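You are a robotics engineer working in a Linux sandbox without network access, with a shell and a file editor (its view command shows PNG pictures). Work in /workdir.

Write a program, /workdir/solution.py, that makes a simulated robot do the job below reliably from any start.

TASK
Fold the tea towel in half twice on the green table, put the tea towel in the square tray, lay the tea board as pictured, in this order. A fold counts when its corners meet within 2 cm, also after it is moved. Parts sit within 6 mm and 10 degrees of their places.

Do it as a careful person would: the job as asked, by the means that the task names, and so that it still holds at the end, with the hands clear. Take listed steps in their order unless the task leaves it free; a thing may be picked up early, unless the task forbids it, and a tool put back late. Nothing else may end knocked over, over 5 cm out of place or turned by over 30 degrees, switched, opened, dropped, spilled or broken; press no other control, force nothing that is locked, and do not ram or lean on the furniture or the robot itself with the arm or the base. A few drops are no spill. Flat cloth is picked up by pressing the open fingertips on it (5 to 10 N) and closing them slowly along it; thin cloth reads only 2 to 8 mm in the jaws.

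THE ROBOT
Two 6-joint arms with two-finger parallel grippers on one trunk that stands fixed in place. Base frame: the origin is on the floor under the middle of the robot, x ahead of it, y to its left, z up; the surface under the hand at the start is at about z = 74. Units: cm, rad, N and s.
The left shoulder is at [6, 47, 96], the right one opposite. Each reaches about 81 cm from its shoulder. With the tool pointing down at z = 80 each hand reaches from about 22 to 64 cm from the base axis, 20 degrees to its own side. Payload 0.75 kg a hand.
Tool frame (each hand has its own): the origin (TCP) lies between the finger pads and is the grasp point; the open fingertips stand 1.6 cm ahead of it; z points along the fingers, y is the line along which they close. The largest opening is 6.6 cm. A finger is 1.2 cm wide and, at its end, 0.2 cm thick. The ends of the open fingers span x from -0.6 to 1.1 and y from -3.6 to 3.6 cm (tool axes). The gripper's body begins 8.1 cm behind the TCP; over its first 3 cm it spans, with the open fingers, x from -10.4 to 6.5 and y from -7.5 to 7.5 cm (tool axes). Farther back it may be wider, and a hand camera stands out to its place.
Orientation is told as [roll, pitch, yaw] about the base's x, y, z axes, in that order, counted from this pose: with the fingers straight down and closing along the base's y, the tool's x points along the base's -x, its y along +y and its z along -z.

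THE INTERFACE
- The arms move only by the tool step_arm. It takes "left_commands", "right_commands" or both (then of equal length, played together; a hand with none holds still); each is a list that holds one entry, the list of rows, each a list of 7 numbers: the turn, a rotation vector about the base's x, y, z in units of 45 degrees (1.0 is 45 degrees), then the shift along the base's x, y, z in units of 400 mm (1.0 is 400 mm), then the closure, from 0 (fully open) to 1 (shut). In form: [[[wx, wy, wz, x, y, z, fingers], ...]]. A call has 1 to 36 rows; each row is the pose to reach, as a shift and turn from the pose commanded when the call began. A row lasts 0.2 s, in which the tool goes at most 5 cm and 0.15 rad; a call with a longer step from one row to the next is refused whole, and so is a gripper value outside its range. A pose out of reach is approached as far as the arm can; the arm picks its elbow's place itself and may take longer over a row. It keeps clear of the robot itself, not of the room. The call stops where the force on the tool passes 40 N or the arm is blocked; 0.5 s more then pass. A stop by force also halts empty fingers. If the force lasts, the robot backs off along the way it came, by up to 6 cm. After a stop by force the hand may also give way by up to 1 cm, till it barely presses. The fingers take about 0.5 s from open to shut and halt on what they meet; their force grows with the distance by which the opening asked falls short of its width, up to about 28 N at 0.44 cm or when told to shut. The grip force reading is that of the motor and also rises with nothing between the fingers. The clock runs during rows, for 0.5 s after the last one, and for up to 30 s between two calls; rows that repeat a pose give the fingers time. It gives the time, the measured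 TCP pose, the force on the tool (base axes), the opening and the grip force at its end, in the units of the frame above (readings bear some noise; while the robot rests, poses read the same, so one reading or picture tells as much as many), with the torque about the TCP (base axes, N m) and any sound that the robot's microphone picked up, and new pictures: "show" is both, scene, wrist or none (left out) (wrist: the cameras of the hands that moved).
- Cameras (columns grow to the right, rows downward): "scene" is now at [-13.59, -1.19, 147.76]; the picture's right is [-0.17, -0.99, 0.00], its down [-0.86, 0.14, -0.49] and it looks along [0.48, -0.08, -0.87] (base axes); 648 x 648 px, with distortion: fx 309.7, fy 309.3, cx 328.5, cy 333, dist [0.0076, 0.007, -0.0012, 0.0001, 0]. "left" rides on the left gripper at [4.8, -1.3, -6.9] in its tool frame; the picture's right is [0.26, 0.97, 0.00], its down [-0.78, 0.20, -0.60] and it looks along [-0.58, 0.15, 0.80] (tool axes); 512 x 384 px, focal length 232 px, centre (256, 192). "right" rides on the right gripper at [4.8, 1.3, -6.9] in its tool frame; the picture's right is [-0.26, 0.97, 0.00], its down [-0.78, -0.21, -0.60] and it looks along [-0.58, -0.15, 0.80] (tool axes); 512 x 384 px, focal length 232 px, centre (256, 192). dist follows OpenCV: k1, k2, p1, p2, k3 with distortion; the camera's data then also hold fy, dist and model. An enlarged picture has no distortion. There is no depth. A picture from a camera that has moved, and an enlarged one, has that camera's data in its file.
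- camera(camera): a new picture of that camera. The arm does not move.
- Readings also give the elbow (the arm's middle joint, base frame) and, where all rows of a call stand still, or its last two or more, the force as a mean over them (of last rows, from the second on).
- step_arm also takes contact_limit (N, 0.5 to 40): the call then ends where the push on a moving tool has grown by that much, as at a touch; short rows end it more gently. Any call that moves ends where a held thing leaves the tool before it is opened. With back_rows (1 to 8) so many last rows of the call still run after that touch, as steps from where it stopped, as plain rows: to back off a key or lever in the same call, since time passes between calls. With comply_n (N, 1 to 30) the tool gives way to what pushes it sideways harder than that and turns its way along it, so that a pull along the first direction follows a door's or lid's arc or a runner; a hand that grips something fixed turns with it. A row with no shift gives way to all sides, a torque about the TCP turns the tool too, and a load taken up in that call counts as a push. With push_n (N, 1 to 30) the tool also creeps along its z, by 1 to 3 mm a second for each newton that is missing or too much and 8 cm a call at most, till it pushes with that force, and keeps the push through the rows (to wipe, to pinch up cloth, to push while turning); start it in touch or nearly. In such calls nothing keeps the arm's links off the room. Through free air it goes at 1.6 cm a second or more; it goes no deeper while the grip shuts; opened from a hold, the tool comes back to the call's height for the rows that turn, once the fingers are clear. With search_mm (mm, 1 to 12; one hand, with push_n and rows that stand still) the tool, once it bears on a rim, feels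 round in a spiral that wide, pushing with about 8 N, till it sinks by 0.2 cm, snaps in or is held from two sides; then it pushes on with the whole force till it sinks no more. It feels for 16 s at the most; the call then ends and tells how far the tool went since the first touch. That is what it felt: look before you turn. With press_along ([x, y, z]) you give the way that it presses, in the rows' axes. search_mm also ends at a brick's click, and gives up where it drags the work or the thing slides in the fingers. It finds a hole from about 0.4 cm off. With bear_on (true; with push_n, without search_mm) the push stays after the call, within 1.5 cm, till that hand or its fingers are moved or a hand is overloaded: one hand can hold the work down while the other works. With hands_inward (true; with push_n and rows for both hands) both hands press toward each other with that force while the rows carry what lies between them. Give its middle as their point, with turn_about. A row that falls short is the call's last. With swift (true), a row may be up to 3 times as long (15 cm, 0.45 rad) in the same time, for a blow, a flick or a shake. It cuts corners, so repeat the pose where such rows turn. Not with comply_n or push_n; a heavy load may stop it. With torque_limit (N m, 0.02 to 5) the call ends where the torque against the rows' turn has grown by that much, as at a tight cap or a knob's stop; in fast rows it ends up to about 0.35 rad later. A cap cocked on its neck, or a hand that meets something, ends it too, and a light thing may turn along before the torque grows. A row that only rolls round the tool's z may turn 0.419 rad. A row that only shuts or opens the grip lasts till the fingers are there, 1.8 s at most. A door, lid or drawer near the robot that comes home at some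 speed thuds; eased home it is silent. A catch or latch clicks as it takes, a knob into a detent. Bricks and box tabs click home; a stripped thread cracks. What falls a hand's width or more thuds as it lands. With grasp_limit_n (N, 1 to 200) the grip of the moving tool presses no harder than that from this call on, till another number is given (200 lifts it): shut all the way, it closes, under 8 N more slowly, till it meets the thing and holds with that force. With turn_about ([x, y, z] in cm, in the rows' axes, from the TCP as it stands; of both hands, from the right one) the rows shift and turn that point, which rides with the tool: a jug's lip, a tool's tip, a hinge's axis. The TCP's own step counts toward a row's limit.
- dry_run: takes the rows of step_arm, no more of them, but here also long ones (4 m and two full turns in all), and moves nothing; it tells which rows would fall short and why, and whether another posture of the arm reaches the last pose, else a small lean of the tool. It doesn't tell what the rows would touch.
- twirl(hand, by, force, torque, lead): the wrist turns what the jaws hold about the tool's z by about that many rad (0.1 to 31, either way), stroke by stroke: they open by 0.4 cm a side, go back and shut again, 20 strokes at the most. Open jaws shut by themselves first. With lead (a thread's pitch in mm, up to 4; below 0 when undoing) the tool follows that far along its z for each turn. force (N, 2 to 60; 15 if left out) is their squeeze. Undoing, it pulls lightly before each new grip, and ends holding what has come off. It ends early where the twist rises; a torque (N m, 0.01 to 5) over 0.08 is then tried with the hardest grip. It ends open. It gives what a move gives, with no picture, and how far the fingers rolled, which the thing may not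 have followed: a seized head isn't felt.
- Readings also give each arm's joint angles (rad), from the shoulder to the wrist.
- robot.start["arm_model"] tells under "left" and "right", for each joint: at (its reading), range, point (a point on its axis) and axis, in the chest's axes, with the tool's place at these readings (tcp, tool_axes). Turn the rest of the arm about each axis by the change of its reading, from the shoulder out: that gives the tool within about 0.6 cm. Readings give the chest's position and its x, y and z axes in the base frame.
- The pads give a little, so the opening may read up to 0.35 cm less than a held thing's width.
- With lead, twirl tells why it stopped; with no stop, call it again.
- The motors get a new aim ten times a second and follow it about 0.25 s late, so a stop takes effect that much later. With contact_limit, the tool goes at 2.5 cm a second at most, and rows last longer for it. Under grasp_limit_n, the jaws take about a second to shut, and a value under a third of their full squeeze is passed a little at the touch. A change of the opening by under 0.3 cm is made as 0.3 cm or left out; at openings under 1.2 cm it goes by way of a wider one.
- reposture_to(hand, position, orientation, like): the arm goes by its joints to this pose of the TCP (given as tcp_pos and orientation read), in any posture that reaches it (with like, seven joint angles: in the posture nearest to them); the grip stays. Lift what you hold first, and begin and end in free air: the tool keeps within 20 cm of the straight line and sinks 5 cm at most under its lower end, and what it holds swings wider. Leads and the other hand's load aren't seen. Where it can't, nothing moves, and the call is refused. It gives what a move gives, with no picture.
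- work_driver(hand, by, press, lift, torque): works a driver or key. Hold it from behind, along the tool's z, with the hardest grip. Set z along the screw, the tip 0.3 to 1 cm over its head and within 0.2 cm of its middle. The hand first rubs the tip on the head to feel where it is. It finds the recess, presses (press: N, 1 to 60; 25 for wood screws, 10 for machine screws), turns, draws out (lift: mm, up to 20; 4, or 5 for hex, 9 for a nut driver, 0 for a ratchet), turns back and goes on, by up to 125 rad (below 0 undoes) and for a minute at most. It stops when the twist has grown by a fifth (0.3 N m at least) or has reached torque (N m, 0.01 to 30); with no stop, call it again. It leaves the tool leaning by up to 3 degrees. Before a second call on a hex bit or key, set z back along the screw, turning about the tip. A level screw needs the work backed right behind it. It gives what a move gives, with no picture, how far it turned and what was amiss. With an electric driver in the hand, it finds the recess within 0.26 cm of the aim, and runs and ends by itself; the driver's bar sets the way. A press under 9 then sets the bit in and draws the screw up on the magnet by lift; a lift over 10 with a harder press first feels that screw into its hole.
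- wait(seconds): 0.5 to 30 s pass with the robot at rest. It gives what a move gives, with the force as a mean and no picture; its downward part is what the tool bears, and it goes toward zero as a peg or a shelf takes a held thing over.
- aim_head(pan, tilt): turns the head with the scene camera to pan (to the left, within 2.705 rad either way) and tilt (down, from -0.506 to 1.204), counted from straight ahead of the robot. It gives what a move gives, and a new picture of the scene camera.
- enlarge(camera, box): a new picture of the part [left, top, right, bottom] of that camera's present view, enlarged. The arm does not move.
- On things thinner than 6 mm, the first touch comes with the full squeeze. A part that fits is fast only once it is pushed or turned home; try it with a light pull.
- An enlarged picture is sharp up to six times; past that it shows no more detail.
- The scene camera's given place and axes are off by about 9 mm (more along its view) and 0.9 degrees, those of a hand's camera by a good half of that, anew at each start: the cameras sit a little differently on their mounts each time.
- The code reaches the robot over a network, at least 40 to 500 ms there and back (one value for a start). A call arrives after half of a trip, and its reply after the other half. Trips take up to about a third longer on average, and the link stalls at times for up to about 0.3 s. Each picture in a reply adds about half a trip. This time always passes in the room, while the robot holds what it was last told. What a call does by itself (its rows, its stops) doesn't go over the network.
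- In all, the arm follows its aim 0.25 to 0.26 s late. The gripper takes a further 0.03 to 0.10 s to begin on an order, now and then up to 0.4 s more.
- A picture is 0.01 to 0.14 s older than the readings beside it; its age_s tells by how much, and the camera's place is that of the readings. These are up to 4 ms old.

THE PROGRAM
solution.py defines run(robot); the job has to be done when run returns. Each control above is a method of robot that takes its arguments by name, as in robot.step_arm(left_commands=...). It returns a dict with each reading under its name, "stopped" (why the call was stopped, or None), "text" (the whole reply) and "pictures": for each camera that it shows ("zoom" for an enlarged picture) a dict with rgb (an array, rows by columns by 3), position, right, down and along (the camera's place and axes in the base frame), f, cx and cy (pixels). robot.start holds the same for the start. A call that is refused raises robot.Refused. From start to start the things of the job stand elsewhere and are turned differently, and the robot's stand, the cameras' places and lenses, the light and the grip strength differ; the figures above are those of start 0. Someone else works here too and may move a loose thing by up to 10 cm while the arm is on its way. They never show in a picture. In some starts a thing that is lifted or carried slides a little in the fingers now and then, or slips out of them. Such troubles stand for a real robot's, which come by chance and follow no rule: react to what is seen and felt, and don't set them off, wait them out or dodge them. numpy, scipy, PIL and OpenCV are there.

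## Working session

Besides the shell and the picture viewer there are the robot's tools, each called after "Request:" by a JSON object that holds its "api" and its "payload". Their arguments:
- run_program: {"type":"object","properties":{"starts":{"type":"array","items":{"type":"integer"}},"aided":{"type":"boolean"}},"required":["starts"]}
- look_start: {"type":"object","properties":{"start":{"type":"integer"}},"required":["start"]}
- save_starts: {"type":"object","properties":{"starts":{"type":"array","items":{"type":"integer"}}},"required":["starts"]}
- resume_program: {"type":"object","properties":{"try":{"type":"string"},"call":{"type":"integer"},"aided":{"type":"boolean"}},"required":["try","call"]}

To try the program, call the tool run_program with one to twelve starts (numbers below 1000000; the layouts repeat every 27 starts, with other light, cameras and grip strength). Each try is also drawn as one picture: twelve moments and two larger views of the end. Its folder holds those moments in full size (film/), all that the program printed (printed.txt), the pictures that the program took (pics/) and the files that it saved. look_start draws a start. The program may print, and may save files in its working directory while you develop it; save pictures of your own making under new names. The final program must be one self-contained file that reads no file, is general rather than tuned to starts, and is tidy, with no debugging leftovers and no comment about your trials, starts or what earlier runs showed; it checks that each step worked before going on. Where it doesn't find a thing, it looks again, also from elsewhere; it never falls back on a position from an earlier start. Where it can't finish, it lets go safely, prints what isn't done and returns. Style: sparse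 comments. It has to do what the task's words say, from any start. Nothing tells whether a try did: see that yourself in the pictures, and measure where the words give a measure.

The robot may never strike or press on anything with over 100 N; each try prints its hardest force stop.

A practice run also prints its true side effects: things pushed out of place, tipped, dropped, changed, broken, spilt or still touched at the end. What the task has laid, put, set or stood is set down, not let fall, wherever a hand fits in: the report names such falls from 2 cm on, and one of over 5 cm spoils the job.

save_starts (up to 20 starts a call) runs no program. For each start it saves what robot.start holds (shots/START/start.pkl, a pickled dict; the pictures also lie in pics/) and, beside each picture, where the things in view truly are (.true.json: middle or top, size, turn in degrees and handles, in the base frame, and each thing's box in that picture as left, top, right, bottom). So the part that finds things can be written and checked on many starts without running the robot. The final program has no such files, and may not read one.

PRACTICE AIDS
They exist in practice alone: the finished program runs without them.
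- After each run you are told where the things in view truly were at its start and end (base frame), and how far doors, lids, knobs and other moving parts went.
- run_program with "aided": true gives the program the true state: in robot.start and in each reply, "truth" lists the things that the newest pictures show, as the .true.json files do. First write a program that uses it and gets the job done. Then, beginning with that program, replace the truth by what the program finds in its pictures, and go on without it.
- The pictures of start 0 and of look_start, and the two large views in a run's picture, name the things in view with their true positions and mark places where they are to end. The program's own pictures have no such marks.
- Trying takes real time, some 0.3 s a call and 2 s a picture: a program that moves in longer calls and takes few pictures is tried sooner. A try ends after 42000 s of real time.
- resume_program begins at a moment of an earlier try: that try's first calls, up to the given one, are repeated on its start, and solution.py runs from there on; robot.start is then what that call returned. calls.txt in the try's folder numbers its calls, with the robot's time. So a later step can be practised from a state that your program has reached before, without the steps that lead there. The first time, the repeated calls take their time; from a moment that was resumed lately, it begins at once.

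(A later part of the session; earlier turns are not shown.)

```bash
cd /workdir; cat src/h_folder.py
```

```text
# ---------------------------------------------------------------- handling the towel

PAD = np.array([0.5, 0.0, TIP])
SIDE = {"left": 1, "right": -1}
AHEAD = np.array([1.0, 0.0])
PRESSING = {"press_along": [0, 0, -1]}
PITCHES = np.radians([0, 12, 22, 30, 36, 42, 48, 54, -12, -22, -30])
END_PITCHES = np.radians([32, 36, 40, 44])
HEM = 3.0
EDGE_TILT = 0.09


def touching(point, axes):
    return point - axes @ PAD, axes


def holding(hand, xy, height, yaw, lean=np.zeros(2)):
    """The pose with the fingertips at a point, leant along a vector and as much farther out as the reach needs."""
    point = at(xy, TABLE + height)
    leans = lean + np.arange(0, 1.3, 0.01)[:, None] * heading(bearing(hand, point))
    fingers = at(unit(leans) * np.sin(norm(leans))[:, None], -np.cos(norm(leans)))
    stretch = norm(point - (HAND_LENGTH + TIP) * fingers - SHOULDER[hand])
    lean = leans[np.argmin(np.maximum(stretch, 57.0))]
    return touching(point, tool(yaw, norm(lean), angle_of(lean)))


def hand_gap(step):
    left, right = (position + gripper_points(4.0)[0] @ axes.T for position, axes in step.values())
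    return cdist(left, right).min()


def inward_lean(span):
    """How far two hands have to lean toward each other to pinch a span apart without touching."""
    return np.clip(1.0 - 0.034 * span, 0.25, 0.75)


def blend(first, last, part):
    return first + part * (last - first)


@dataclass
class Grip:
    """A place to pinch the cloth. The fingers close across the yaw and lean along it."""
    xy: np.ndarray
    yaw: float
    pitch: float = 0.0
    tilt: float = 0.0

    def pose(self, height=0.0):
        axes = turn(self.tilt * at(heading(self.yaw), 0.0)) @ tool(self.yaw, self.pitch, self.yaw)
        return touching(at(self.xy, TABLE + height + 0.6 * abs(np.sin(self.pitch))), axes)

    @property
    def lean(self):
        return self.pitch * heading(self.yaw)


def poses(grips, height=0.0):
    return {hand: grip.pose(height) for hand, grip in grips.items()}


class Folder:
    """Spreads the towel, folds it twice and lays it in the tray."""

    def __init__(self, rig, scene, porter):
        self.rig, self.scene, self.porter = rig, scene, porter
        self.place = scene.folding_place()
        self.home = self.place - 2.3 * AHEAD
        self.room = None

    def prepare(self):
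        """Look over the table, clear the folding place and see how the towel lies."""
        self.scene.survey()
        self.porter.clear(within(at(self.place, 0.0), FOLDING_SIZE, MAP.xy))
        self.room = Room(self.scene.heights(towel=0))
        if not self.scene.towel.any():
            raise Trouble("the towel is not in sight")
        return self.look(MAP.outline(self.scene.towel))

    def look(self, points, margin=3.0, floor=TABLE):
        view = self.rig.look("scene", at(points, floor), margin)
        middle = (np.min(points, 0) + np.max(points, 0)) / 2
        return Cloth(view, middle, floor, grown(self.scene.pixels_of_things(view), 3), self.scene.ground)

    def effort(self, steps, opening=4.0):
        """What a series of poses of one or both hands costs; infinite if one is blocked or out of reach."""
        worst = max(strain(hand, *pose) for step in steps for hand, pose in step.items())
        if worst > 1:
            return np.inf
        spare = min(self.room.spare(*pose, opening) for step in steps for pose in step.values())
        gap = min(hand_gap(step) for step in steps) if len(steps[0]) == 2 else np.inf
        if spare < 0.1 or gap < 2.4:
            return np.inf
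        return 1.5 * worst ** 2 + 3 * max(0, 1 - spare) + 0.5 * max(0, 4 - gap)

    def grips_at(self, hand, xy, yaw, turns=(0.0,)):
        """The ways to pinch at a point with their costs, the best first."""
        grips = [(Grip(xy, yaw + turned, pitch), 1.5 * abs(turned) + abs(pitch)) for turned in turns for pitch in PITCHES]
        ways = [(cost + self.effort([{hand: grip.pose()}]), grip) for grip, cost in grips]
        return sorted((way for way in ways if way[0] < np.inf), key=lambda way: way[0])

    def follow(self, steps, **options):
        """Go through poses; tells whether that went undisturbed."""
        return not self.rig.move({hand: [(*step[hand], None) for step in steps] for hand in steps[0]}, **options)

    def tips(self, hand):
        position, axes = self.rig.pose(hand)
        return position + axes @ PAD

    def holds(self, hand):
        return self.rig.closure[hand] == 1 and 0.08 < self.rig.opening(hand) < 2.0

    def hover(self, grips, width):
        self.rig.move({hand: [(*grip.pose(15), width), (*grip.pose(4), None)] for hand, grip in grips.items()})

    def press(self, grips, push):
        """Bring the fingertips down on the cloth; tells whether nothing was in the way."""
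        if not all(self.follow([poses(grips, height)], rows=2) for height in (2, 0.7)):
            return False
        self.rig.move({hand: [(None, None, None)] for hand in grips}, rows=5, push_n=push, **PRESSING)
        return True

    def pinch(self, grips, width, push=6.0, sweep=np.zeros(2)):
        """Press the open fingertips on the cloth and close them, moving by sweep meanwhile."""
        rig = self.rig
        self.hover(grips, width)
        empty = grips
        for attempt in range(3):
            if not self.press(empty, push + attempt):
                return False
            rig.move({hand: [(rig.position(hand) + at(sweep, 0.0), None, 0.0)] for hand in empty},
                     rows=6, push_n=push + attempt, grasp_limit_n=200, **PRESSING)
            empty = {hand: grip for hand, grip in empty.items() if not self.holds(hand)}
            if not empty or sweep.any():
                break
            rig.move({hand: [(rig.position(hand) + 3 * UP, None, None), (None, None, width + 0.4 * (attempt + 1))]
                      for hand in empty}, rows=2)
        return not empty

    def release(self, hands, width=3.0, sweep=np.zeros(2)):
        """Open the fingers, moving by sweep meanwhile, and take the hands away."""
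        rig = self.rig
        dips = {hand: width / 2 * abs(rig.axes(hand)[2, 1]) for hand in hands}
        rig.move({hand: [(rig.position(hand) + at(sweep, dips[hand]), None, width)] for hand in hands}, rows=4)
        rig.move({hand: [(rig.position(hand) + 3 * UP - 3 * rig.axes(hand)[:, 2], None, None)] for hand in hands}, rows=2)
        rig.park()

    def put_down(self):
        """Lay down whatever the hands still hold, on the folding place."""
        rig = self.rig
        hands = [hand for hand in HANDS if self.holds(hand)]
        if len(hands) == 1 and self.tips(hands[0])[2] > TABLE + 8:
            rig.park([other(hands[0])])
            return self.trail(hands[0])
        if hands:
            rig.move({hand: [(rig.position(hand) - max(self.tips(hand)[2] - TABLE - 2, 0) * UP, None, None)]
                      for hand in hands}, speed=2.5)
        return self.release(HANDS)

    # ------------------------------------------------------------ spreading

    def trail(self, hand):
        """Let the towel hang from one hand and draw it out across the folding place."""
        yaw = bearing(hand, self.place)
        lift = [{hand: holding(hand, blend(self.tips(hand)[:2], self.place, 0.7), 33, yaw)}]
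        strokes = [[{hand: holding(hand, self.place + along * direction, height, yaw)}
                    for along, height in ((-12, 38), (-12, 38), (-9, 29), (-1, 19), (7, 9), (11, 4), (11, 1.5))]
                   for direction in heading(np.arange(0.4, 6.3, np.pi / 4))]
        if self.follow(lift, speed=3):
            self.follow(min(strokes, key=self.effort), speed=2.2)
        self.release([hand])

    def spread_by_one(self, cloth, attempt):
        """Draw the towel out by a corner, or by what looks most like one."""
        ways = []
        for index, bend, match in cloth.tips:
            xy = cloth.outline[index] + (4.5 if match > 0.9 else 2.5) * left_of(cloth.tangents[index])
            for hand in HANDS:
                for cost, grip in self.grips_at(hand, xy, bearing(hand, xy), (0.0, -0.6, 0.6))[:1]:
                    ways.append((0.1 * cost - match - 0.1 * bend - 0.3 * (match > 0.9), hand, grip))
        if not ways:
            raise Trouble("the towel is out of reach")
        _, hand, grip = sorted(ways, key=lambda way: way[0])[attempt % 3 % len(ways)]
        if self.pinch({hand: grip}, 3.6):
            above = holding(hand, blend(grip.xy, cloth.middle, 0.6), 18, grip.yaw, grip.lean)
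            self.follow([{hand: grip.pose(4)}, {hand: above}], speed=2.5)
        self.put_down()

    def hanging(self, ahead, height, span):
        """Both hands holding the towel across the folding place, some way ahead of its middle."""
        return {hand: holding(hand, self.place + [ahead, side * span / 2], height, -side * np.pi / 2,
                              [0, -side * inward_lean(span)]) for hand, side in SIDE.items()}

    def lifting(self, grips, middle):
        """From the pinches up to where the towel hangs free, across the folding place."""
        centre = (grips["left"].xy + grips["right"].xy) / 2
        chord = grips["left"].xy - grips["right"].xy
        span, spin = norm(chord) - 0.6, wrap(np.pi / 2 - angle_of(chord))
        steps = [poses(grips, 3)]
        for xy, height, part in ((blend(centre, middle, 0.3), 10, 0.05), (blend(centre, middle, 0.7), 18, 0.2),
                                 (blend(middle, self.place, 0.2), 24, 0.4), (blend(middle, self.place, 0.5), 28, 0.6),
                                 (blend(middle, self.place, 0.8), 30, 0.8), (self.place, 30, 1.0)):
            across = heading(angle_of(chord) + part * spin)
            steps.append({})
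            for hand, side in SIDE.items():
                grip = grips[hand]
                yaw = grip.yaw + part * (spin + wrap(-side * np.pi / 2 - spin - grip.yaw))
                lean = blend(grip.lean, -side * inward_lean(span) * across, min(1, 2 * part))
                steps[-1][hand] = holding(hand, xy + side * span / 2 * across, height, yaw, lean)
        return steps

    def laying(self, span, sense):
        """The stroke that lays the hanging towel down, cut short where the hands do not reach; None if they never do."""
        stroke = ((-17, 30), (-17, 30), (-16, 27.5), (-12.5, 24.5), (-7.5, 21), (-1, 16.5), (5, 11.5), (9.5, 6.5),
                  (12, 3.5), (12, 0.9))
        for most in (17, 15, 12, 10, 8, 6, 4):
            nearer = min(17 - most, 2) * (sense < 0)
            steps = [self.hanging(min(sense * along - nearer, most), height, span) for along, height in stroke]
            if self.effort(steps, 3.0) < np.inf:
                return steps
        return None

    def plan_spreading(self, cloth):
        """The best way to lift the towel with both hands: the grips, the sense of the stroke, whether it is taut."""
        @cache
        def ways(hand, index, sector):
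            xy = cloth.outline[index] + 2.1 * left_of(cloth.tangents[index])
            return self.grips_at(hand, xy, sector * 0.05, (0.0, -0.25, 0.25, -0.5, 0.5))[:16]

        best, plan = -np.inf, None
        for worth, first, second, taut in islice(cloth.pairs(), 120):
            if worth < best + 2:
                break
            along = angle_of(cloth.outline[second] - cloth.outline[first])
            yaws = along + np.clip(wrap(angle_of(cloth.tangents[[first, second]]) - along), -0.5, 0.5) + [0, np.pi]
            for sense, hands in ((1, HANDS[::-1]), (-1, HANDS)):
                if sense * np.sin(along) < -0.2:
                    continue
                choices = [ways(hand, index, round(yaw / 0.05)) for hand, index, yaw in zip(hands, (first, second), yaws)]
                both = sorted(((a + b, dict(sorted(zip(hands, (one, two))))) for a, one in choices[0] for b, two in choices[1]),
                              key=lambda way: way[0])
                for cost, grips in islice((way for way in both if hand_gap(poses(way[1])) > 2.8), 3):
                    cost += self.effort(self.lifting(grips, cloth.middle), 0.5)
                    if worth - cost > best:
                        best, plan = worth - cost, (grips, sense, taut)
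        return plan

    def span(self):
        return norm(self.tips("left") - self.tips("right"))

    def stretch(self):
        """Draw the hands apart by turns till the cloth between them is taut."""
        for hand in HANDS * 4:
            before = self.span()
            if before > 24 or not all(map(self.holds, HANDS)):
                break
            self.rig.move({hand: [(None, None, None)]}, rows=6, push_n=2, press_along=[0, SIDE[hand], 0])
            if self.span() < before + 0.7:
                break

    def spread_by_two(self, cloth, grips, sense, taut):
        """Lift the towel with both hands and lay it down in one stroke that smooths it."""
        if self.pinch(grips, 3.4) and self.follow(self.lifting(grips, cloth.middle), speed=2.5, spin=0.1):
            if not taut:
                self.stretch()
            stroke = self.laying(self.span() - 0.8 * (not taut), sense)
            if stroke and all(map(self.holds, HANDS)) and self.follow(stroke, speed=2.2):
                return self.release(HANDS)
        return self.put_down()

    def lies_flat(self, cloth, leniency):
        if cloth.mask.sum() * cloth.grid.step ** 2 < 0.9 * TOWEL ** 2:
            return False
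        sides, stray, lack = cloth.flaws(TOWEL, TOWEL)
        return np.abs(sides).max() < 1.0 * leniency and stray < 0.8 * leniency and lack < 1.0 * leniency

    def spread(self):
        for attempt in range(12):
            cloth = self.prepare()
            if self.lies_flat(cloth, 1 + 0.15 * attempt):
                return cloth
            plan = self.plan_spreading(cloth)
            if plan:
                self.spread_by_two(cloth, *plan)
            else:
                self.spread_by_one(cloth, attempt)
        raise Trouble("the towel could not be spread")

    # ------------------------------------------------------------ folding

    def halving(self, grips, strip):
        """Lift the towel by its middle line, turn that to point ahead and lay both halves down to its left."""
        centre = (grips["left"].xy + grips["right"].xy) / 2
        chord = grips["right"].xy - grips["left"].xy

        def step(xy, height, part):
            yaw = blend(angle_of(chord), 0.0, part)
            return {hand: holding(hand, xy - side * (norm(chord) / 2 - 0.2) * heading(yaw), height, yaw,
                                  blend(grips[hand].lean, 0.4 * (side > 0) * heading(yaw), part))
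                    for hand, side in SIDE.items()}

        start = strip + [0, 9.5]
        lift = [step(centre, height, 0) for height in (3, 10, 16)]
        lift += [step(blend(centre, start, part), 16, part) for part in (*np.linspace(0.1, 1, 10), 1, 1)]
        stroke = ((8, 13), (2, 8.5), (-3, 4), (-6.5, 1.5), (-6.6, 0.7))
        return lift, [step(strip + [0, y], height, 1) for y, height in stroke]

    def fold_once(self, cloth):
        near_left, near_right, far_right, far_left = cloth.corners
        across = unit(near_right + far_right - near_left - far_left)
        grips = {}
        for hand, near, far in (("left", near_left, far_left), ("right", near_right, far_right)):
            inward = SIDE[hand] * across
            middle = cloth.stripe_edge((near + far) / 2, unit(far - near), inward)
            ways = self.grips_at(hand, middle + 1.5 * inward, angle_of(across))
            if not ways:
                return False
            grips[hand] = ways[0][1]
        plans = []
        for shift in np.arange(-8, 8.1, 2):
            strip = self.home + [0, shift]
            lift, lay = self.halving(grips, strip)
            later = min(self.effort([poses(self.end_grips(strip + SQUARE[1:3] * [TOWEL, TOWEL / 2], pitch))])
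                        for pitch in END_PITCHES)
            plans.append((self.effort([poses(grips)] + lift + lay, 3.0) + min(later, 20) + 0.05 * abs(shift), lift, lay))
        cost, lift, lay = min(plans, key=lambda plan: plan[0])
        if cost < np.inf and self.pinch(grips, 3.0) and self.follow(lift, speed=2.5, spin=0.09) and self.follow(lay, speed=1.5):
            self.release(HANDS)
            return True
        self.put_down()
        return False

    def end_grips(self, ends, pitch):
        """Grips on the near end of the halved towel; the outer fingers come down on the table and sweep up both layers."""
        across = unit(ends[0] - ends[1])
        xy = {"left": ends[0] - 3.0 * across, "right": ends[1] + 1.4 * across}
        return {hand: Grip(xy[hand] - (HEM - 2) * left_of(across), angle_of(-side * across), pitch, side * EDGE_TILT)
                for hand, side in SIDE.items()}

    def fold_again(self, cloth):
        """Lift the halved towel by its near end, lay its far half down toward the robot and the near half on that."""
        ends = cloth.corners[:2]
        across = unit(ends[0] - ends[1])
        ahead = -left_of(across)
        cost, pitch = min((self.effort([poses(self.end_grips(ends, pitch))]) + pitch, pitch) for pitch in END_PITCHES)
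        grips = self.end_grips(ends, pitch)
        if cost == np.inf or not self.pinch(grips, 4.0, 8.0, 2.0 * ahead):
            self.release(HANDS)
            return False
        offsets = {hand: (self.tips(hand)[:2] - ends.mean(0)) @ across for hand in HANDS}

        def steps(origin, across, stroke):
            return [{hand: holding(hand, origin - along * left_of(across) + offsets[hand] * across, height,
                                   angle_of(-side * across), -side * pitch * across) for hand, side in SIDE.items()}
                    for along, height in stroke]

        origin, square = self.home * AHEAD + [-TOWEL / 2, ends[:, 1].mean()], left_of(AHEAD)
        going = self.follow(steps(ends.mean(0), across, ((4, 4), (13, 20)))
                            + steps(origin, square, ((13, 29.5), (0, 29.5), (0, 29.5), (0, 29.5))), speed=2.5)
        going = going and self.follow(steps(origin, square, ((0, 27), (4, 24), (11, 19.5), (19, 12.5))), speed=2)
        origin = origin + 2 * AHEAD
        for stroke in (((14.5, 10.5), (10.5, 9), (7, 6.5), (5.5, 4.5)), ((HEM, 2.5), (HEM - 0.5, 1.2))):
            if going:
                origin, across = self.near_end(origin)
                going = self.follow(steps(origin, across, stroke), speed=1.3)
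        if not going:
            self.put_down()
            return False
        self.release(HANDS, 4.0, 2.0 * left_of(across))
        return True

    def near_end(self, expected):
        """The middle and direction of the towel's near end, while the hands hold the other end above it."""
        cloth = self.look(expected + np.array([[-3.0, -8.0], [14.0, 8.0]]))
        point, outward = cloth.side(-AHEAD, -0.3, 0.3)
        across = -left_of(outward)
        depth = (point - cloth.outline) @ outward
        aside = (cloth.outline[(depth > 1.0) & (depth < 3.5)] - point) @ across
        return point + (aside.min() + aside.max()) / 2 * across, across

    # ------------------------------------------------------------ into the tray

    def carrying(self, hand, grip, corner, ahead, yaw):
        """Lift the folded towel by its corners and trail it into the tray, where it is to lie at a yaw."""
        spin = wrap(yaw - angle_of(ahead))
        turned = rz(spin)[:2, :2]
        taken = grip.xy + 2.3 * ahead
        inward = corner + TOWEL / 4 * (ahead - left_of(ahead)) - taken
        end = self.scene.tray[:2] - turned @ inward
        diagonal = unit(inward)
        start = end + 14.5 * turned @ diagonal
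        lift = [holding(hand, taken + along * diagonal, height, grip.yaw, grip.lean) for along, height in ((1, 3.5), (5, 11), (6, 24))]
        lift += [holding(hand, blend(taken + 6 * diagonal, start, part), 24, grip.yaw + part * spin, grip.lean * (1 - part))
                 for part in (0.2, 0.4, 0.6, 0.8, 1, 1, 1)]
        lay = [holding(hand, end + along * turned @ diagonal, height, grip.yaw + spin)
               for along, height in ((14.5, 17), (12, 13.5), (7.5, 9), (3, 4.5), (0, 3), (0, 1.6))]
        return [{hand: pose} for pose in lift], [{hand: pose} for pose in lay], turned @ ahead

    def to_tray(self, cloth):
        ends = cloth.corners[:2]
        across = unit(ends[0] - ends[1])
        ahead = -left_of(across)
        xy = ends[0] - 3.2 * across + 1.2 * ahead
        plans = []
        for hand in HANDS:
            for facing in (-1, 1):
                for cost, grip in self.grips_at(hand, xy, angle_of(facing * across))[:1]:
                    grip.tilt = -EDGE_TILT * facing
                    for quarter in range(4):
                        lift, lay, lying = self.carrying(hand, grip, ends[0], ahead, self.scene.tray[2] + quarter * np.pi / 2)
                        leaning = 1 + lay[-1][hand][1][2, 2]
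                        plans.append((cost + self.effort(lift + lay, 1.0) + 5 * leaning, hand, grip, lift, lay, lying))
        cost, hand, grip, lift, lay, lying = min(plans, key=lambda plan: plan[0], default=(np.inf,) * 6)
        if cost == np.inf:
            raise Trouble("there is no way to the tray")
        if self.pinch({hand: grip}, 4.6, 8.0, 2.3 * ahead) and self.follow(lift, speed=2.5) and self.follow(lay, speed=1.5):
            self.release([hand], 3.6, -1.8 * lying)
            return True
        self.put_down()
        return False
```

```bash
cd /workdir; cat exp/t5.py exp/e17.py exp/t4.py exp/t3.py exp/dev.py
```

```text
def h1(F,cloth,bias=0.7,shift=0.,w=3.0):
    near_left, near_right, far_right, far_left = cloth.corners
    across = unit(near_right + far_right - near_left - far_left); grips = {}
    for hand, near, far in (("left", near_left, far_left), ("right", near_right, far_right)):
        inward = SIDE[hand] * across
        middle = cloth.stripe_edge((near + far) / 2, unit(far - near), inward)
        grips[hand] = F.grips_at(hand, middle + 1.5 * inward+bias*unit(far-near), angle_of(across))[0][1]
    lift,lay=F.halving(grips,F.home+[0,shift])
    F.pinch(grips,w); F.follow(lift,speed=2.5,spin=.09); F.follow(lay,speed=1.5); F.release(HANDS)
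def h2(F,cloth,edge=0.35,fold=0.5,bias=0.0,w=3.0,pitch=0.55):
    rig=F.rig; near_left, near_right, far_right, far_left = cloth.corners
    across = unit(near_right + far_right - near_left - far_left); ahead=left_of(across); grips={}
    for hand, near, far,d in (("left", near_left, far_left,edge), ("right", near_right, far_right,fold)):
        inward = SIDE[hand] * across
        middle = cloth.stripe_edge((near + far) / 2, unit(far - near), inward)
        rim=cloth.outline[np.argmin(norm(cloth.outline-middle))]; middle=middle+((rim-middle)@inward)*inward; log(hand,'middle',middle,(near+far)/2)
        grips[hand]=Grip(middle+(d+.5)*inward+bias*ahead,angle_of(inward),pitch)
    c=(grips['left'].xy+grips['right'].xy)/2
    F.hover(grips,w)
    for z in (2,1.0,0.5,0.1): F.follow([poses(grips,z)],rows=2); log(z,[F.tips(h)-at(grips[h].xy,TABLE) for h in HANDS])
    snap(rig,grips['left'].xy,'land',3.5,TABLE,'left')
    rig.move({hand: [(None, None, None)] for hand in grips}, rows=5, push_n=6, **PRESSING); log('pushed',[F.tips(h)-at(grips[h].xy,TABLE) for h in HANDS]); snap(rig,grips['left'].xy,'push',3.5,TABLE,'left')
    rig.move({hand: [(None, None, 0.0)] for hand in grips},rows=6, push_n=6, grasp_limit_n=200, **PRESSING); log('shut',[F.tips(h)-at(grips[h].xy,TABLE) for h in HANDS]); snap(rig,grips['left'].xy,'shut',3.5,TABLE,'left'); snap(rig,grips['right'].xy,'shut',3.5,TABLE,'right')
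    half=norm(grips['left'].xy-grips['right'].xy)/2-.2
    def step(a,z): return {h:holding(h,c+a*ahead-s*half*across,z,grips[h].yaw,grips[h].lean) for h,s in SIDE.items()}
    F.follow([step(0,3),step(0,6)],speed=2); snap(rig,grips['left'].xy,'up',8,TABLE+3,'left')
    F.follow([step(0,11),step(0,16),step(-8,16),step(-8,16),step(-8,16)],speed=2.5); snap(rig,c-8*ahead,'hang',12,TABLE+8)
    F.follow([step(a+1.5,z) for a,z in ((-8,13),(-2,8.5),(3,4),(6.5,1.7),(6.6,1.0))],speed=1.5); snap(rig,c,'laid',12)
    F.release(HANDS); snap(rig,c,'done',11)
SRC='/workdir/runs/032_start14/h1.pkl'
def trial(F,x,w,push,rows,inside,pitch,y0=6.7):
    rig=F.rig; g={'left':Grip(np.array([x,y0-inside]),-np.pi/2,pitch)}; log('TRIAL',x,w,push,rows,inside,pitch)
    F.hover(g,w); F.press(g,push)
    rig.move({'left': [(None, None, 0.0)]},rows=rows, push_n=push, grasp_limit_n=200, **PRESSING)
    p=rig.position('left'); rig.go('left',p+3.5*UP,speed=2); snap(rig,g['left'].xy,'up',5,TABLE+2,'left')
    rig.go('left',p+.1*UP,speed=2); rig.move({'left': [(None, None, w)]},rows=6, push_n=4, **PRESSING); rig.go('left',p+5*UP); snap(rig,g['left'].xy,'back',7,TABLE,'left')
def run(robot):
    robot,rig,scene,F=resume(robot,SRC)
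    try:
        trial(F,41,5.5,9,12,1.2,0.5); trial(F,34,4.5,14,8,1.2,0.0); trial(F,48,4.5,3,8,1.2,0.0)
        rig.park(); snap(rig,[41,0],'end',16)
    except Exception: log(traceback.format_exc()); print('crash')
def resume(robot,path):
    d=pickle.load(open(path,'rb')); robot,rig,scene=load_state(robot,path); watch_folder()
    F=Folder.__new__(Folder); F.rig,F.scene,F.porter=rig,scene,Porter(rig,scene); F.place=d['place']; F.home=F.place-2.3*AHEAD; F.room=Room(scene.heights(towel=0))
    return robot,rig,scene,F
def fingers(rig,h):
    p,a=rig.pose(h); o=rig.opening(h)/2
    return np.round([p+a@(PAD+[0,s*o,0])-[0,0,TABLE] for s in (1,-1)],2).tolist()
_strain=strain
def strain(h,p,a): return _strain(h,p,a)*RELAX
RELAX=1.0
def watch_folder():
    trace(Folder,'spread_by_one','stretch','trail','put_down','fold_once','fold_again','to_tray','near_end','lies_flat')
    def wrapm(name,after):
        f=getattr(Folder,name)
        def g(self,*a,**k):
            r=f(self,*a,**k); after(self,r,*a); return r
        setattr(Folder,name,g)
    def after_pinch(self,r,grips,*a):
        log(f'#{self.rig.robot.n} t={self.rig.robot.t} pinch',r,[(h,g.xy,round(np.degrees(g.yaw)),round(np.degrees(g.pitch)),'tip-aim',self.tips(h)-at(g.xy,TABLE),self.rig.opening(h)) for h,g in grips.items()])
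    wrapm('pinch',after_pinch)
    def after_plan(self,r,cloth): log('   plan',round(float(next(cloth.pairs())[0]),1),r and r[1:])
    wrapm('stretch',lambda self,r:log('   span',round(self.span(),1),[self.rig.reading[h+'_ft_force'] for h in HANDS]))
    wrapm('plan_spreading',after_plan)
    def look(self,points,margin=3.0,floor=TABLE):
        rig=self.rig; view=rig.look("scene",at(points,floor),margin); t=rig.robot.truth.get('tea towel',{})
        n=f's{rig.robot.n:03d}'; cv2.imwrite(n+'.png',view.rgb[...,::-1]); tr=towel_truth(rig) if t else None
        pickle.dump(dict(f=view.f,centre=view.centre,position=view.position,axes=view.axes,green=view.green,corners=tr,floor=floor,ground=np.packbits(self.scene.ground),middle=(np.min(points,0)+np.max(points,0))/2,others=np.packbits(grown(self.scene.pixels_of_things(view),3))),open(n+'.pkl','wb'))
        log(f'#{rig.robot.n} t={rig.robot.t} rt={time.time()-_t0:.0f} SNAP',None if tr is None else np.round(tr-[0,0,TABLE],1).tolist(),'top',t.get('top_z'))
        return Cloth(view,(np.min(points,0)+np.max(points,0))/2,floor,grown(self.scene.pixels_of_things(view),3),self.scene.ground)
    Folder.look=look
def flaws(cl,w,l):
    try: log('   flaws',cl.flaws(w,l),'corners',cl.corners.tolist() and np.round(cl.corners,1).tolist())
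    except Trouble as e: log('   flaws',e)
def mism(rig):
    c=towel_truth(rig); return np.round(np.sort(cdist(c,c)[np.triu_indices(4,1)]),1).tolist()


import pickle, time, sys
np.set_printoptions(linewidth=200,suppress=True,precision=2)
_log=open('log.txt','w'); _t0=time.time()
def log(*a): print(*a,file=_log,flush=True)
class Spy:
    def __init__(s,robot): s._r=robot; s.start=robot.start; s.Refused=robot.Refused; s.n=0; s.truth={}; s.t=0; s._note(robot.start)
    def _note(s,r):
        s.t=r.get('time_s',s.t)
        if r.get('truth'):
            s.things=r['truth']; s.truth.update({t['name']:t for t in r['truth']})
    def __getattr__(s,k):
        f=getattr(s._r,k)
        def g(**kw):
            r=f(**kw); s.n+=1; s._note(r)
            if r.get('stopped'): log('   [call',s.n,'stopped]',r['stopped'][:90])
            return r
        return g
def say(rig,h,tag=''):
    l=rig.reading; p,R=rig.pose(h)
    log(f'#{rig.robot.n} t={rig.robot.t} rt={time.time()-_t0:.0f}',tag,h,p,lean_and_yaw(h,p,R),'F',l[h+'_ft_force'],'open',l[h+'_opening'],l[h+'_grip_force'])
_adj=adjust
def adjust(rig,s,b):
    b,m=_adj(rig,s,b); log('adjust',b,[c[0][0] for c in s],m); return b,m
def dump_cal(rig,board,**kw):
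    pickle.dump(dict(errors=rig.errors,head=rig.head_errors,board=board,mount=rig.mount,lens=rig.lens['scene'].__dict__,**kw),open('calib.pkl','wb'))
import functools, traceback
def trace(cls,*names):
    for name in names:
        def wrapit(f,name=name):
            @functools.wraps(f)
            def g(self,*a,**k):
                def sh(x):
                    if isinstance(x,Thing): return f'{x.kind.name}{x.foot}y{x.yaw:.2f}p{x.proof:.2f}'
                    if isinstance(x,Kind): return x.name
                    if isinstance(x,Cloth): return ''
                    if isinstance(x,Plan): return f'<{x.hand} c{x.cost:.1f} l{np.degrees(x.lean):.0f} {np.degrees(x.taking):.0f}>{np.degrees(x.setting):.0f}>'
                    if isinstance(x,np.ndarray): return str(x) if x.size<9 else '.'
                    if isinstance(x,(tuple,list)): return '('+','.join(map(sh,x))+')'
                    if callable(x): return 'f'
                    if isinstance(x,float): return f'{x:.2f}'
                    return str(x)[:60]
                rb=self.rig.robot; pre=' '.join(map(sh,a)); n0=rb.n
                r=f(self,*a,**k)
                log(f'#{n0}-{rb.n} t={rb.t} rt={time.time()-_t0:.0f} {name} {pre} -> {sh(r)}')
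                return r
            return g
        setattr(cls,name,wrapit(getattr(cls,name)))
def begin(robot):
    robot=Spy(robot); rig=Rig(robot); rig.park(); rig.aim_head(-0.08,0.87); pano=rig.raw_panorama(); board=calibrate(rig,pano)
    scene=Scene(rig,board,rig.calibrated('scene',pano)); dump_cal(rig,board,pano=pano.__dict__)
    log('scene',board,scene.tray,[(t.kind.name,t.foot[:2],round(t.proof,2)) for t in scene.loose])
    b=robot.truth.get('bamboo tea board'); robot.gauge=np.array(b['centre'][:2])-board[:2] if b else np.zeros(2); log('gauge',robot.gauge)
    return robot,rig,scene
KN={'cup stand':'cup stand','cup':'celadon cup','pot':'small clay pot','infuser':'steel infuser','lid':'clay lid'}
def true_of(rig,scene,kind,foot):
    T=[t for t in getattr(rig.robot,'things',[]) if t['name']==KN[kind.name]]
    if not T: return None
    t=min(T,key=lambda t:norm(np.array(t['centre'][:2])-foot[:2]))
    return np.r_[np.array(t['centre'][:2])-rig.robot.gauge,t['foot_top_z'][0]],t.get('tilt')
def watch_porter():
    trace(Porter,'approach','take','carry','lay','set_aside','search')
    for name in ('observe','in_hand'):
        def w(f,name=name):
            def g(self,hand,a,*b):
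                r=f(self,hand,a,*b); kind=a if b else a.kind; exp=b[0] if b else a.foot; got=r if b else (r.foot if r else None)
                t=true_of(self.rig,self.scene,kind,exp)
                log(f'   #{self.rig.robot.n} {name} {kind.name} exp',exp,'seen-exp',None if got is None else got-exp,'true-exp',t and t[0]-exp,'tilt',t and t[1],'' if b or not r else f'proof {r.proof:.2f} yaw {r.yaw:.2f}','open',self.rig.opening(hand))
                return r
            return g
        setattr(Porter,name,w(getattr(Porter,name)))
    def wg(f):
        def g(self,hand,position=None,axes=None,opening=None,**k):
            r=f(self,hand,position,axes,opening,**k)
            if position is not None: log('      go',position,'err',self.position(hand)-position)
            return r
        return g
    Rig.go=wg(Rig.go)
def final_report(rig,scene):
    rig.park(); rig.look('scene',at(scene.board,TABLE),22); T=rig.robot.things
    b=[t for t in T if 'tea board' in t['name']][0]; B=np.array([*b['centre'][:2],np.radians(b['yaw'])])
    for t in T:
        if t['name'] in KN.values():
            p=(np.array(t['centre'][:2])-B[:2])@rz(B[2])[:2,:2]; R=np.vstack([POT_RING,STAND_RINGS]); d=(p-R)[np.argmin(norm(p-R))]
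            log('FINAL',t['name'],d,'off %.2f'%norm(d),t['foot_top_z'],'tilt',t['tilt'],'yaw',t['yaw']-b['yaw'] if 'pot' in t['name'] else '')
def save_state(rig,scene,name='state',**kw):
    d=dict(rig={k:v for k,v in rig.__dict__.items() if k not in('robot','reading','lens')},lens={k:dict(rgb=v.rgb,f=v.f,centre=v.centre,position=v.position,axes=v.axes) for k,v in rig.lens.items()},
      scene={k:v for k,v in scene.__dict__.items() if k not in('rig','view','loose','laid')},loose=[(KINDS.index(t.kind),t.foot,t.yaw,t.proof) for t in scene.loose],laid=[(KINDS.index(t.kind),t.foot,t.yaw,t.proof) for t in scene.laid],gauge=rig.robot.gauge,n=rig.robot.n,**kw)
    rig.reading=rig.robot.wait(seconds=0.5); d['n']=rig.robot.n
    pickle.dump(d,open(name+'.pkl','wb')); log('STATE',name,'call',rig.robot.n,'t',rig.robot.t)
def load_state(robot,path):
    d=pickle.load(open(path,'rb')); robot=Spy(robot); robot.n=d['n']; robot.gauge=d['gauge']
    rig=Rig.__new__(Rig); rig.__dict__.update(d['rig']); rig.robot=robot; rig.reading=robot.start; rig.lens={k:View(**v) for k,v in d['lens'].items()}
    scene=Scene.__new__(Scene); scene.__dict__.update(d['scene']); scene.rig=rig
    scene.loose,scene.laid=[[Thing(KINDS[k],f,y,p) for k,f,y,p in d[n]] for n in('loose','laid')]
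    return robot,rig,scene
def towel_truth(rig):
    t=rig.robot.truth['tea towel']; return np.array(t['own_corners'])-at(rig.robot.gauge,0.)
def snap(rig,c,tag='',margin=21,z=TABLE,cam='scene'):
    v=rig.look(cam,at(c,z),margin); t=rig.robot.truth.get('tea towel',{})
    cv2.imwrite(f's{rig.robot.n:03d}_{tag}.png',v.rgb[...,::-1]); pickle.dump(dict(f=v.f,centre=v.centre,position=v.position,axes=v.axes,green=v.green,corners=towel_truth(rig)),open(f's{rig.robot.n:03d}_{tag}.pkl','wb'))
    log(f'#{rig.robot.n} t={rig.robot.t} rt={time.time()-_t0:.0f} SNAP {tag}',np.round(towel_truth(rig),1).tolist(),'open',t.get('lies_open'),'top',t.get('top_z'),'jaws',[rig.opening(h) for h in HANDS]); return v
```

```bash
cd /workdir; cat src/a_core.py
```

```text
"""Fold the tea towel twice, put it in the tray, then lay the tea board. Units: cm, rad, N."""
from dataclasses import dataclass
from functools import cache, cached_property
from itertools import islice

import cv2
import numpy as np
from scipy import ndimage
from scipy.optimize import least_squares
from scipy.sparse import coo_matrix
from scipy.sparse.csgraph import dijkstra
from scipy.spatial.distance import cdist
from scipy.spatial.transform import Rotation

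TABLE = 74.0
HANDS = ("left", "right")
SHOULDER = {"left": np.array([6.0, 47.0, 96.0]), "right": np.array([6.0, -47.0, 96.0])}
UPPER_ARM, FOREARM, HAND_LENGTH = 30.585, 30.0, 20.0
TIP = 1.6
JAW = 6.6
UP = np.array([0.0, 0.0, 1.0])
FINGERS_DOWN = np.diag([-1.0, 1.0, -1.0])
FLANGE = np.array([[0.0, 0.0, 1.0], [0.0, 1.0, 0.0], [-1.0, 0.0, 0.0]])
WORK_AREA = (16.0, -70.0), (90.0, 56.0)
PARK = {"left": np.array([30.0, 45.0, 104.0]), "right": np.array([26.0, -52.0, 104.0])}


class Trouble(Exception):
    """A step did not work out."""


# ---------------------------------------------------------------- geometry

def norm(v):
    return np.linalg.norm(v, axis=-1)


def unit(v):
    return v / np.maximum(norm(v), 1e-9)[..., None]


def wrap(angle):
    return (angle + np.pi) % (2 * np.pi) - np.pi


def heading(angle):
    return np.stack([np.cos(angle), np.sin(angle)], -1)


def angle_of(v):
    return np.arctan2(v[..., 1], v[..., 0])


def at(xy, z):
    xy = np.asarray(xy, float)[..., :2]
    return np.concatenate([xy, np.broadcast_to(z, xy.shape[:-1])[..., None]], -1)


def turn(vector):
    return cv2.Rodrigues(np.array(vector, float))[0]


def turn_vector(matrix):
    return Rotation.from_matrix(matrix).as_rotvec()


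def rx(a):
    return turn([a, 0, 0])


def ry(a):
    return turn([0, a, 0])


def rz(a):
    return turn([0, 0, a])


def tool(yaw, lean=0.0, toward=0.0):
    """Tool axes: turned by yaw about the vertical, then the fingers leant toward a heading."""
    return turn([lean * np.sin(toward), -lean * np.cos(toward), 0]) @ rz(yaw) @ FINGERS_DOWN


def bearing(hand, point):
    return angle_of(np.asarray(point)[:2] - SHOULDER[hand][:2])


def lean_and_yaw(hand, position, axes):
    """Split tool axes into a lean vector and a yaw on the branch that the wrist can roll to."""
    side = np.cross(-UP, axes[:, 2])
    lean = unit(side) * np.arctan2(norm(side), -axes[2, 2])
    yaw = angle_of((turn(-lean) @ axes @ FINGERS_DOWN)[:, 0])
    waist = bearing(hand, position - HAND_LENGTH * axes[:, 2])
    return np.append(lean[:2], waist + wrap(yaw - waist))


def forward(hand, q):
    waist = rz(q[0])
    forearm = waist @ ry(q[1] + q[2] - np.pi / 2)
    wrist = SHOULDER[hand] + UPPER_ARM * (waist @ ry(q[1]))[:, 2] + FOREARM * forearm[:, 0]
    axes = forearm @ rx(q[3]) @ ry(q[4]) @ rx(q[5]) @ FLANGE
    return wrist + HAND_LENGTH * axes[:, 2], axes


def inverse(hand, position, axes):
    wrist = position - HAND_LENGTH * axes[:, 2] - SHOULDER[hand]
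    waist = angle_of(wrist)
    cosine = (wrist @ wrist - UPPER_ARM ** 2 - FOREARM ** 2) / (2 * UPPER_ARM * FOREARM)
    elbow = np.arccos(np.clip(cosine, -1, 1))
    shoulder = (np.arctan2(norm(wrist[:2]), wrist[2])
                - np.arctan2(FOREARM * np.sin(elbow), UPPER_ARM + FOREARM * np.cos(elbow)))
    m = (rz(waist) @ ry(shoulder + elbow - np.pi / 2)).T @ axes @ FLANGE.T
    return np.array([waist, shoulder, elbow, np.arctan2(m[1, 0], -m[2, 0]),
                     np.arccos(np.clip(m[0, 0], -1, 1)), np.arctan2(m[0, 1], m[0, 2])])


# An arm's errors: six encoder offsets, turn and shift of its camera, shift and tilt of its base, the shoulder's sag.
ARM_SPREAD = np.r_[0.012, 0.008, 0.008, 0.04, 0.03, 0.05, [0.007] * 3, [0.4] * 3, 0.45, 0.25, 0.12, 0.003, 0.003, 0.001]
ARM_USUAL = np.r_[np.zeros(17), 0.0015]


def joint_errors(q, errors):
    moment = np.sin(q[1]) + 0.7 * np.sin(q[1] + q[2]) + 0.2 * np.sin(q[1] + q[2] + q[4])
    return errors[:6] + [0, errors[17] * moment, 0, 0, 0, 0]


def true_pose(hand, position, axes, errors):
    q = inverse(hand, position, axes)
    position, axes = forward(hand, q + joint_errors(q, errors))
    tilt = turn([errors[15], errors[16], 0])
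    return SHOULDER[hand] + errors[12:15] + tilt @ (position - SHOULDER[hand]), tilt @ axes


def nominal_pose(hand, position, axes, errors):
    tilt = turn([errors[15], errors[16], 0]).T
    q = inverse(hand, SHOULDER[hand] + tilt @ (position - SHOULDER[hand] - errors[12:15]), tilt @ axes)
    return forward(hand, q - joint_errors(q, errors))


def friction(q):
    """How far each joint trails its aim while it slides."""
    return np.array([0.0027, 0.0128 + 0.0116 * abs(np.sin(q[1])), 0.008, 0.0015, 0.004, 0.0026])


def sag(q):
    return np.array([0.0, 0.03 * np.sin(q[1]), 0.0, 0.0, 0.0, 0.0])


def within_limits(aims):
    """Split the steps of all hands where one is too long for a row."""
    split = {hand: rows[:1] for hand, rows in aims.items()}
    for k in range(len(next(iter(aims.values()))) - 1):
        steps = {hand: (rows[k + 1][0] - rows[k][0], turn_vector(rows[k + 1][1] @ rows[k][1].T))
                 for hand, rows in aims.items()}
        count = 1 + int(max(max(norm(shift) / 4.9, norm(spin) / 0.147) for shift, spin in steps.values()))
        for hand, (shift, spin) in steps.items():
            position, axes, _ = aims[hand][k]
            split[hand] += [(position + part * shift, turn(part * spin) @ axes, aims[hand][k + 1][2])
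                            for part in np.arange(1, count + 1) / count]
    return split


def strain(hand, position, axes):
    """How near a pose is to the arm's limits: 0 is easy, above 1 is out of reach."""
    q = inverse(hand, position, axes)
    stretch = norm(position - HAND_LENGTH * axes[:, 2] - SHOULDER[hand])
    return max(0.0, (stretch - 55) / 4.3, (21 - stretch) / 4, (q[1] - 1.25) / 0.14, (abs(q[3]) - 1.0) / 0.6,
               (q[4] - 1.8) / 0.27, (0.45 - q[4]) / 0.25, (abs(q[5]) - 2.2) / 0.6)


def lean_to_reach(hand, point, stretch=58.0):
    """The least outward lean that brings the TCP to a point."""
    toward = bearing(hand, point)
    for lean in np.arange(0, 1.3, 0.02):
        if norm(point - HAND_LENGTH * tool(0, lean, toward)[:, 2] - SHOULDER[hand]) < stretch:
            break
    return lean


def reaching(hand, point, yaw):
    return tool(yaw, lean_to_reach(hand, point), bearing(hand, point))


# ---------------------------------------------------------------- pictures

class View:
    """A picture with its pinhole camera; axes holds right, down and along as columns."""

    def __init__(self, rgb, f, centre, position, axes, green=None):
        self.rgb, self.f, self.centre = rgb, f, np.asarray(centre, float)
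        self.position, self.axes, self.green = position, axes, green

    @classmethod
    def of(cls, picture):
        u, _, v = np.linalg.svd(np.stack([picture[k] for k in ("right", "down", "along")], 1))
        return cls(picture["rgb"], picture["f"], [picture["cx"] - 0.5, picture["cy"] - 0.5],
                   np.array(picture["position"], float), u @ v)

    def placed(self, position, axes, green=None):
        return View(self.rgb, self.f, self.centre, position, axes, green)

    def table_colour(self):
        colours = Grid(*WORK_AREA, 0.5).rectify(self, self.rgb, TABLE).reshape(-1, 3).astype(np.float32)
        red, green, blue = colours.T
        return np.median(colours[(2 * green > 1.06 * (red + blue)) & (green > 0.95 * red) & (green > 40)], 0) + 2

    @cached_property
    def levels(self):
        """Log colours, with the green table at zero."""
        return np.log((cv2.GaussianBlur(self.rgb.astype(np.float32), (0, 0), 1.0) + 2) / self.green)

    @cached_property
    def tones(self):
        light = self.levels[..., 1]
        red, blue = self.levels[..., 0] - light, self.levels[..., 2] - light
        grey = (red > 0.06) & (red < 0.3) & (blue > -0.08) & (blue < 0.3)
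        clay = (red > 0.4) & (red + blue > 0.33)
        cloth = (red + blue > 0.12) & (red < 0.26) & (blue > 0.0)
        masks = {"green": np.hypot(red, blue) < 0.085, "clay": clay, "dark clay": clay & (light < -1.45),
                 "wood": (blue < -0.25) & (np.abs(red + blue) < 0.2), "white": grey & (light > -0.45),
                 "steel": grey | ((light < -1.2) & (red < 0.4) & (blue > -0.1)), "cloth": cloth,
                 "blue": cloth & (blue > 0.125), "navy": cloth & (blue > 0.33), "lit": light > -0.4,
                 "seen": self.rgb.max(-1) > 0}
        return {name: mask.astype(np.float32) for name, mask in masks.items()}

    def project(self, points):
        local = (points - self.position) @ self.axes
        return self.centre + self.f * local[..., :2] / np.maximum(local[..., 2:], 0.1)

    def ray(self, pixels):
        return at((np.asarray(pixels) - self.centre) / self.f, 1.0) @ self.axes.T

    def on_plane(self, pixels, z):
        rays = self.ray(pixels)
        return self.position + rays * ((z - self.position[2]) / np.minimum(rays[..., 2:], -1e-3))

    def pixels_per_cm(self, points):
        return self.f / np.maximum((points - self.position) @ self.axes[:, 2], 0.1)

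    def inside(self, pixels, margin=1):
        return np.all((pixels >= margin) & (pixels < np.array(self.rgb.shape[1::-1]) - 1 - margin), -1)


def sample(image, pixels):
    pixels = np.asarray(pixels, np.float32)
    return cv2.remap(image, pixels[..., 0], pixels[..., 1], cv2.INTER_LINEAR)


def disc(radius):
    size = 2 * int(round(radius)) + 1
    return cv2.getStructuringElement(cv2.MORPH_ELLIPSE, (size, size))


def grown(mask, radius):
    return cv2.dilate(np.uint8(mask), disc(radius)) > 0


def shrunk(mask, radius):
    return cv2.erode(np.uint8(mask), disc(radius)) > 0


class Grid:
    """A patch of a level plane as an array: rows along x, columns along y."""

    def __init__(self, low, high, step):
        self.low, self.step = np.asarray(low, float), step
        axes = [np.arange(a, b, step) for a, b in zip(low, high)]
        self.xy = np.stack(np.meshgrid(*axes, indexing="ij"), -1)
        self.shape = self.xy.shape[:2]

    def rectify(self, view, image, z):
        return sample(image, view.project(at(self.xy, z)))

    def read(self, image, xy):
        index = (np.asarray(xy)[..., :2] - self.low) / self.step
        flat = ndimage.map_coordinates(image, index.reshape(-1, 2).T, order=1)
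        return flat.reshape(index.shape[:-1])

    def index(self, xy):
        index = np.round((np.asarray(xy)[..., :2] - self.low) / self.step).astype(int)
        return tuple(np.moveaxis(np.clip(index, 0, np.array(self.shape) - 1), -1, 0))

    def distance_to(self, mask):
        return cv2.distanceTransform(np.uint8(~mask), cv2.DIST_L2, cv2.DIST_MASK_PRECISE).clip(0, 1e3) * self.step

    def outline(self, mask):
        return self.low + self.step * cv2.convexHull(np.argwhere(mask).astype(np.int32))[:, 0]

    def peak(self, image):
        return self.xy[np.unravel_index(np.argmax(image), self.shape)]

    def ring_mean(self, image, inner, outer):
        n = int(outer / self.step) + 1
        radius = np.hypot(*np.mgrid[-n:n + 1, -n:n + 1]) * self.step
        kernel = ((radius >= inner) & (radius <= outer)).astype(np.float32)
        return cv2.filter2D(image.astype(np.float32), -1, kernel / kernel.sum(), borderType=cv2.BORDER_CONSTANT)


# ---------------------------------------------------------------- the robot

class Rig:
    """The robot in true coordinates: readings and commands pass through the calibration."""

    def __init__(self, robot):
        self.robot, self.reading = robot, robot.start
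        self.errors = {hand: ARM_USUAL for hand in HANDS}
        self.head_errors = np.zeros(6)
        self.closure = {hand: 0.0 for hand in HANDS}
        self.aim = {hand: self.joints(hand) - sag(self.joints(hand)) for hand in HANDS}
        self.lens = {name: View.of(picture) for name, picture in robot.start["pictures"].items()}
        self.green = {name: view.table_colour() for name, view in self.lens.items()}
        self.mount = {}
        for hand in HANDS:
            position, axes = self.read_pose(hand)
            self.mount[hand] = (axes.T @ (self.lens[hand].position - position), axes.T @ self.lens[hand].axes)

    def read_pose(self, hand):
        axes = Rotation.from_euler("xyz", self.reading[hand + "_orientation"]).as_matrix() @ FINGERS_DOWN
        return np.array(self.reading[hand + "_tcp_pos"]), axes

    def pose(self, hand):
        return true_pose(hand, *self.read_pose(hand), self.errors[hand])

    def position(self, hand):
        return self.pose(hand)[0]

    def axes(self, hand):
        return self.pose(hand)[1]

    def opening(self, hand):
        return self.reading[hand + "_opening"]

    def true_camera(self, camera, view, errors=None):
        """Where a camera really is, given the place that came with its picture."""
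        if camera == "scene":
            errors = self.head_errors if errors is None else errors
            return view.position + errors[3:], turn(errors[:3]) @ view.axes
        errors = self.errors[camera] if errors is None else errors
        offset, turned = self.mount[camera]
        axes = view.axes @ turned.T
        position, axes = true_pose(camera, view.position - axes @ offset, axes, errors)
        return position + axes @ (offset + errors[9:12]), axes @ turned @ turn(errors[6:9])

    def calibrated(self, camera, view):
        return view.placed(*self.true_camera(camera, view), self.green[camera])

    def camera_now(self, camera):
        lens = self.lens[camera]
        if camera != "scene":
            position, axes = self.read_pose(camera)
            lens = lens.placed(position + axes @ self.mount[camera][0], axes @ self.mount[camera][1])
        return self.calibrated(camera, lens)

    def aim_head(self, pan, tilt):
        self.reading = self.robot.aim_head(pan=pan, tilt=tilt)
        self.lens["scene"] = View.of(self.reading["pictures"]["scene"])

    def raw_look(self, camera, points, margin=0.0):
        """A picture enlarged on some points, with a margin in cm round them."""
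        lens = self.camera_now(camera)
        size = np.array(lens.rgb.shape[1::-1])
        points = np.reshape(points, (-1, 3))
        pixels, pad = lens.project(points), margin * lens.pixels_per_cm(points)[:, None]
        low, high = (pixels - pad).min(0), (pixels + pad).max(0)
        box = size * np.clip(np.max((high - low) / size), 1 / 6, 1)
        if box[0] > 0.9 * size[0] and camera != "scene":
            return View.of(self.robot.camera(camera=camera)["pictures"][camera])
        corner = np.clip((low + high - box) / 2, 0, size - box)
        reply = self.robot.enlarge(camera=camera, box=[int(v) for v in (*corner, *(corner + box))])
        return View.of(reply["pictures"]["zoom"])

    def look(self, camera, points, margin=0.0):
        return self.calibrated(camera, self.raw_look(camera, points, margin))

    def raw_panorama(self):
        """The whole work area as one sharp picture of the scene camera."""
        tiles = [self.raw_look("scene", at([[21, y + 19], [21, y - 19], [96, y]], TABLE), 2) for y in (-44, -6, 32)]
        f = max(tile.f for tile in tiles)
        lows = [-tile.centre * f / tile.f for tile in tiles]
        highs = [low + np.array(tile.rgb.shape[1::-1]) * f / tile.f for low, tile in zip(lows, tiles)]
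        origin = np.min(lows, 0)
        size = tuple((np.max(highs, 0) - origin).astype(int).tolist())
        canvas = np.zeros((size[1], size[0], 3), np.uint8)
        for tile, low in zip(tiles, lows):
            affine = np.c_[np.eye(2) * f / tile.f, low - origin]
            covered = cv2.warpAffine(np.full(tile.rgb.shape[:2], 255, np.uint8), affine, size) == 255
            canvas[covered] = cv2.warpAffine(tile.rgb, affine, size)[covered]
        return View(canvas, f, -origin, tiles[0].position, tiles[0].axes)

    def joints(self, hand):
        return inverse(hand, *self.read_pose(hand))

    def play(self, tracks, **options):
        """Run rows of true (position, axes, closure) for one or both hands; tells why it stopped."""
        before = {hand: self.joints(hand) for hand in tracks}
        aims, ends = {}, {}
        for hand, rows in tracks.items():
            q = before[hand]
            slack = np.clip(q - sag(q) - self.aim[hand], -friction(q), friction(q))
            aims[hand] = [(*forward(hand, q - slack - sag(q)), self.closure[hand])]
            for position, axes, closure in rows:
                last, q = q, inverse(hand, *nominal_pose(hand, position, axes, self.errors[hand]))
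                slack = np.clip(slack - 8 * wrap(q - last), -friction(q), friction(q))
                aims[hand].append((*forward(hand, q - slack - sag(q)), closure))
            ends[hand] = q, slack
        stopped = self.send(within_limits(aims), options)
        for hand in tracks:
            q, (end, slack) = self.joints(hand), ends[hand]
            slid = (np.abs(q - before[hand]) > 0.004) & (np.abs(slack) >= friction(end)) | ("push_n" in options)
            self.aim[hand] = q - sag(q) - np.clip(slack + ~slid * (q - end), -friction(q), friction(q))
        return stopped

    def send(self, aims, options):
        for first in range(0, len(next(iter(aims.values()))) - 1, 36):
            commands = {}
            for hand, rows in aims.items():
                (position, axes, _), *rows = rows[first:first + 37]
                commands[hand + "_commands"] = [[
                    [*(turn_vector(a @ axes.T) / (np.pi / 4)).tolist(), *((p - position) / 40).tolist(),
                     float(np.clip(closure, 0, 1))] for p, a, closure in rows]]
                self.closure[hand] = rows[-1][2]
            self.reading = self.robot.step_arm(**commands, **options)
            if self.reading["stopped"]:
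                return self.reading["stopped"]
        return None

    def move(self, goals, speed=4.2, spin=0.125, rows=1, **options):
        """Go through waypoints (position, axes, opening) in straight lines; None keeps a value."""
        state = {}
        for hand in goals:
            position, axes = self.pose(hand)
            state[hand] = np.r_[position, lean_and_yaw(hand, position, axes), self.closure[hand]]
        tracks = {hand: [] for hand in goals}
        for waypoints in zip(*goals.values()):
            ends = {}
            for hand, (position, axes, opening) in zip(goals, waypoints):
                end = ends[hand] = state[hand].copy()
                if position is not None:
                    end[:3] = position
                if axes is not None:
                    end[3:6] = lean_and_yaw(hand, end[:3], axes)
                if opening is not None:
                    end[6] = 1 - opening / JAW
            count = int(np.ceil(max(rows, *(max(norm((ends[h] - state[h])[:3]) / speed,
                                                norm((ends[h] - state[h])[3:6]) / spin) for h in goals))))
            for hand in goals:
                for s in np.linspace(state[hand], ends[hand], count + 1)[1:]:
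                    tracks[hand].append((s[:3], turn([s[3], s[4], 0]) @ tool(s[5]), s[6]))
            state = ends
        return self.play(tracks, **options)

    def go(self, hand, position=None, axes=None, opening=None, **options):
        return self.move({hand: [(position, axes, opening)]}, **options)

    def park(self, hands=HANDS):
        goals = {}
        for hand in hands:
            position = self.position(hand)
            raised = at(position, max(position[2], 92))
            goals[hand] = [(raised, None, None), (PARK[hand], tool(bearing(hand, PARK[hand])), JAW)]
        self.move(goals)
```

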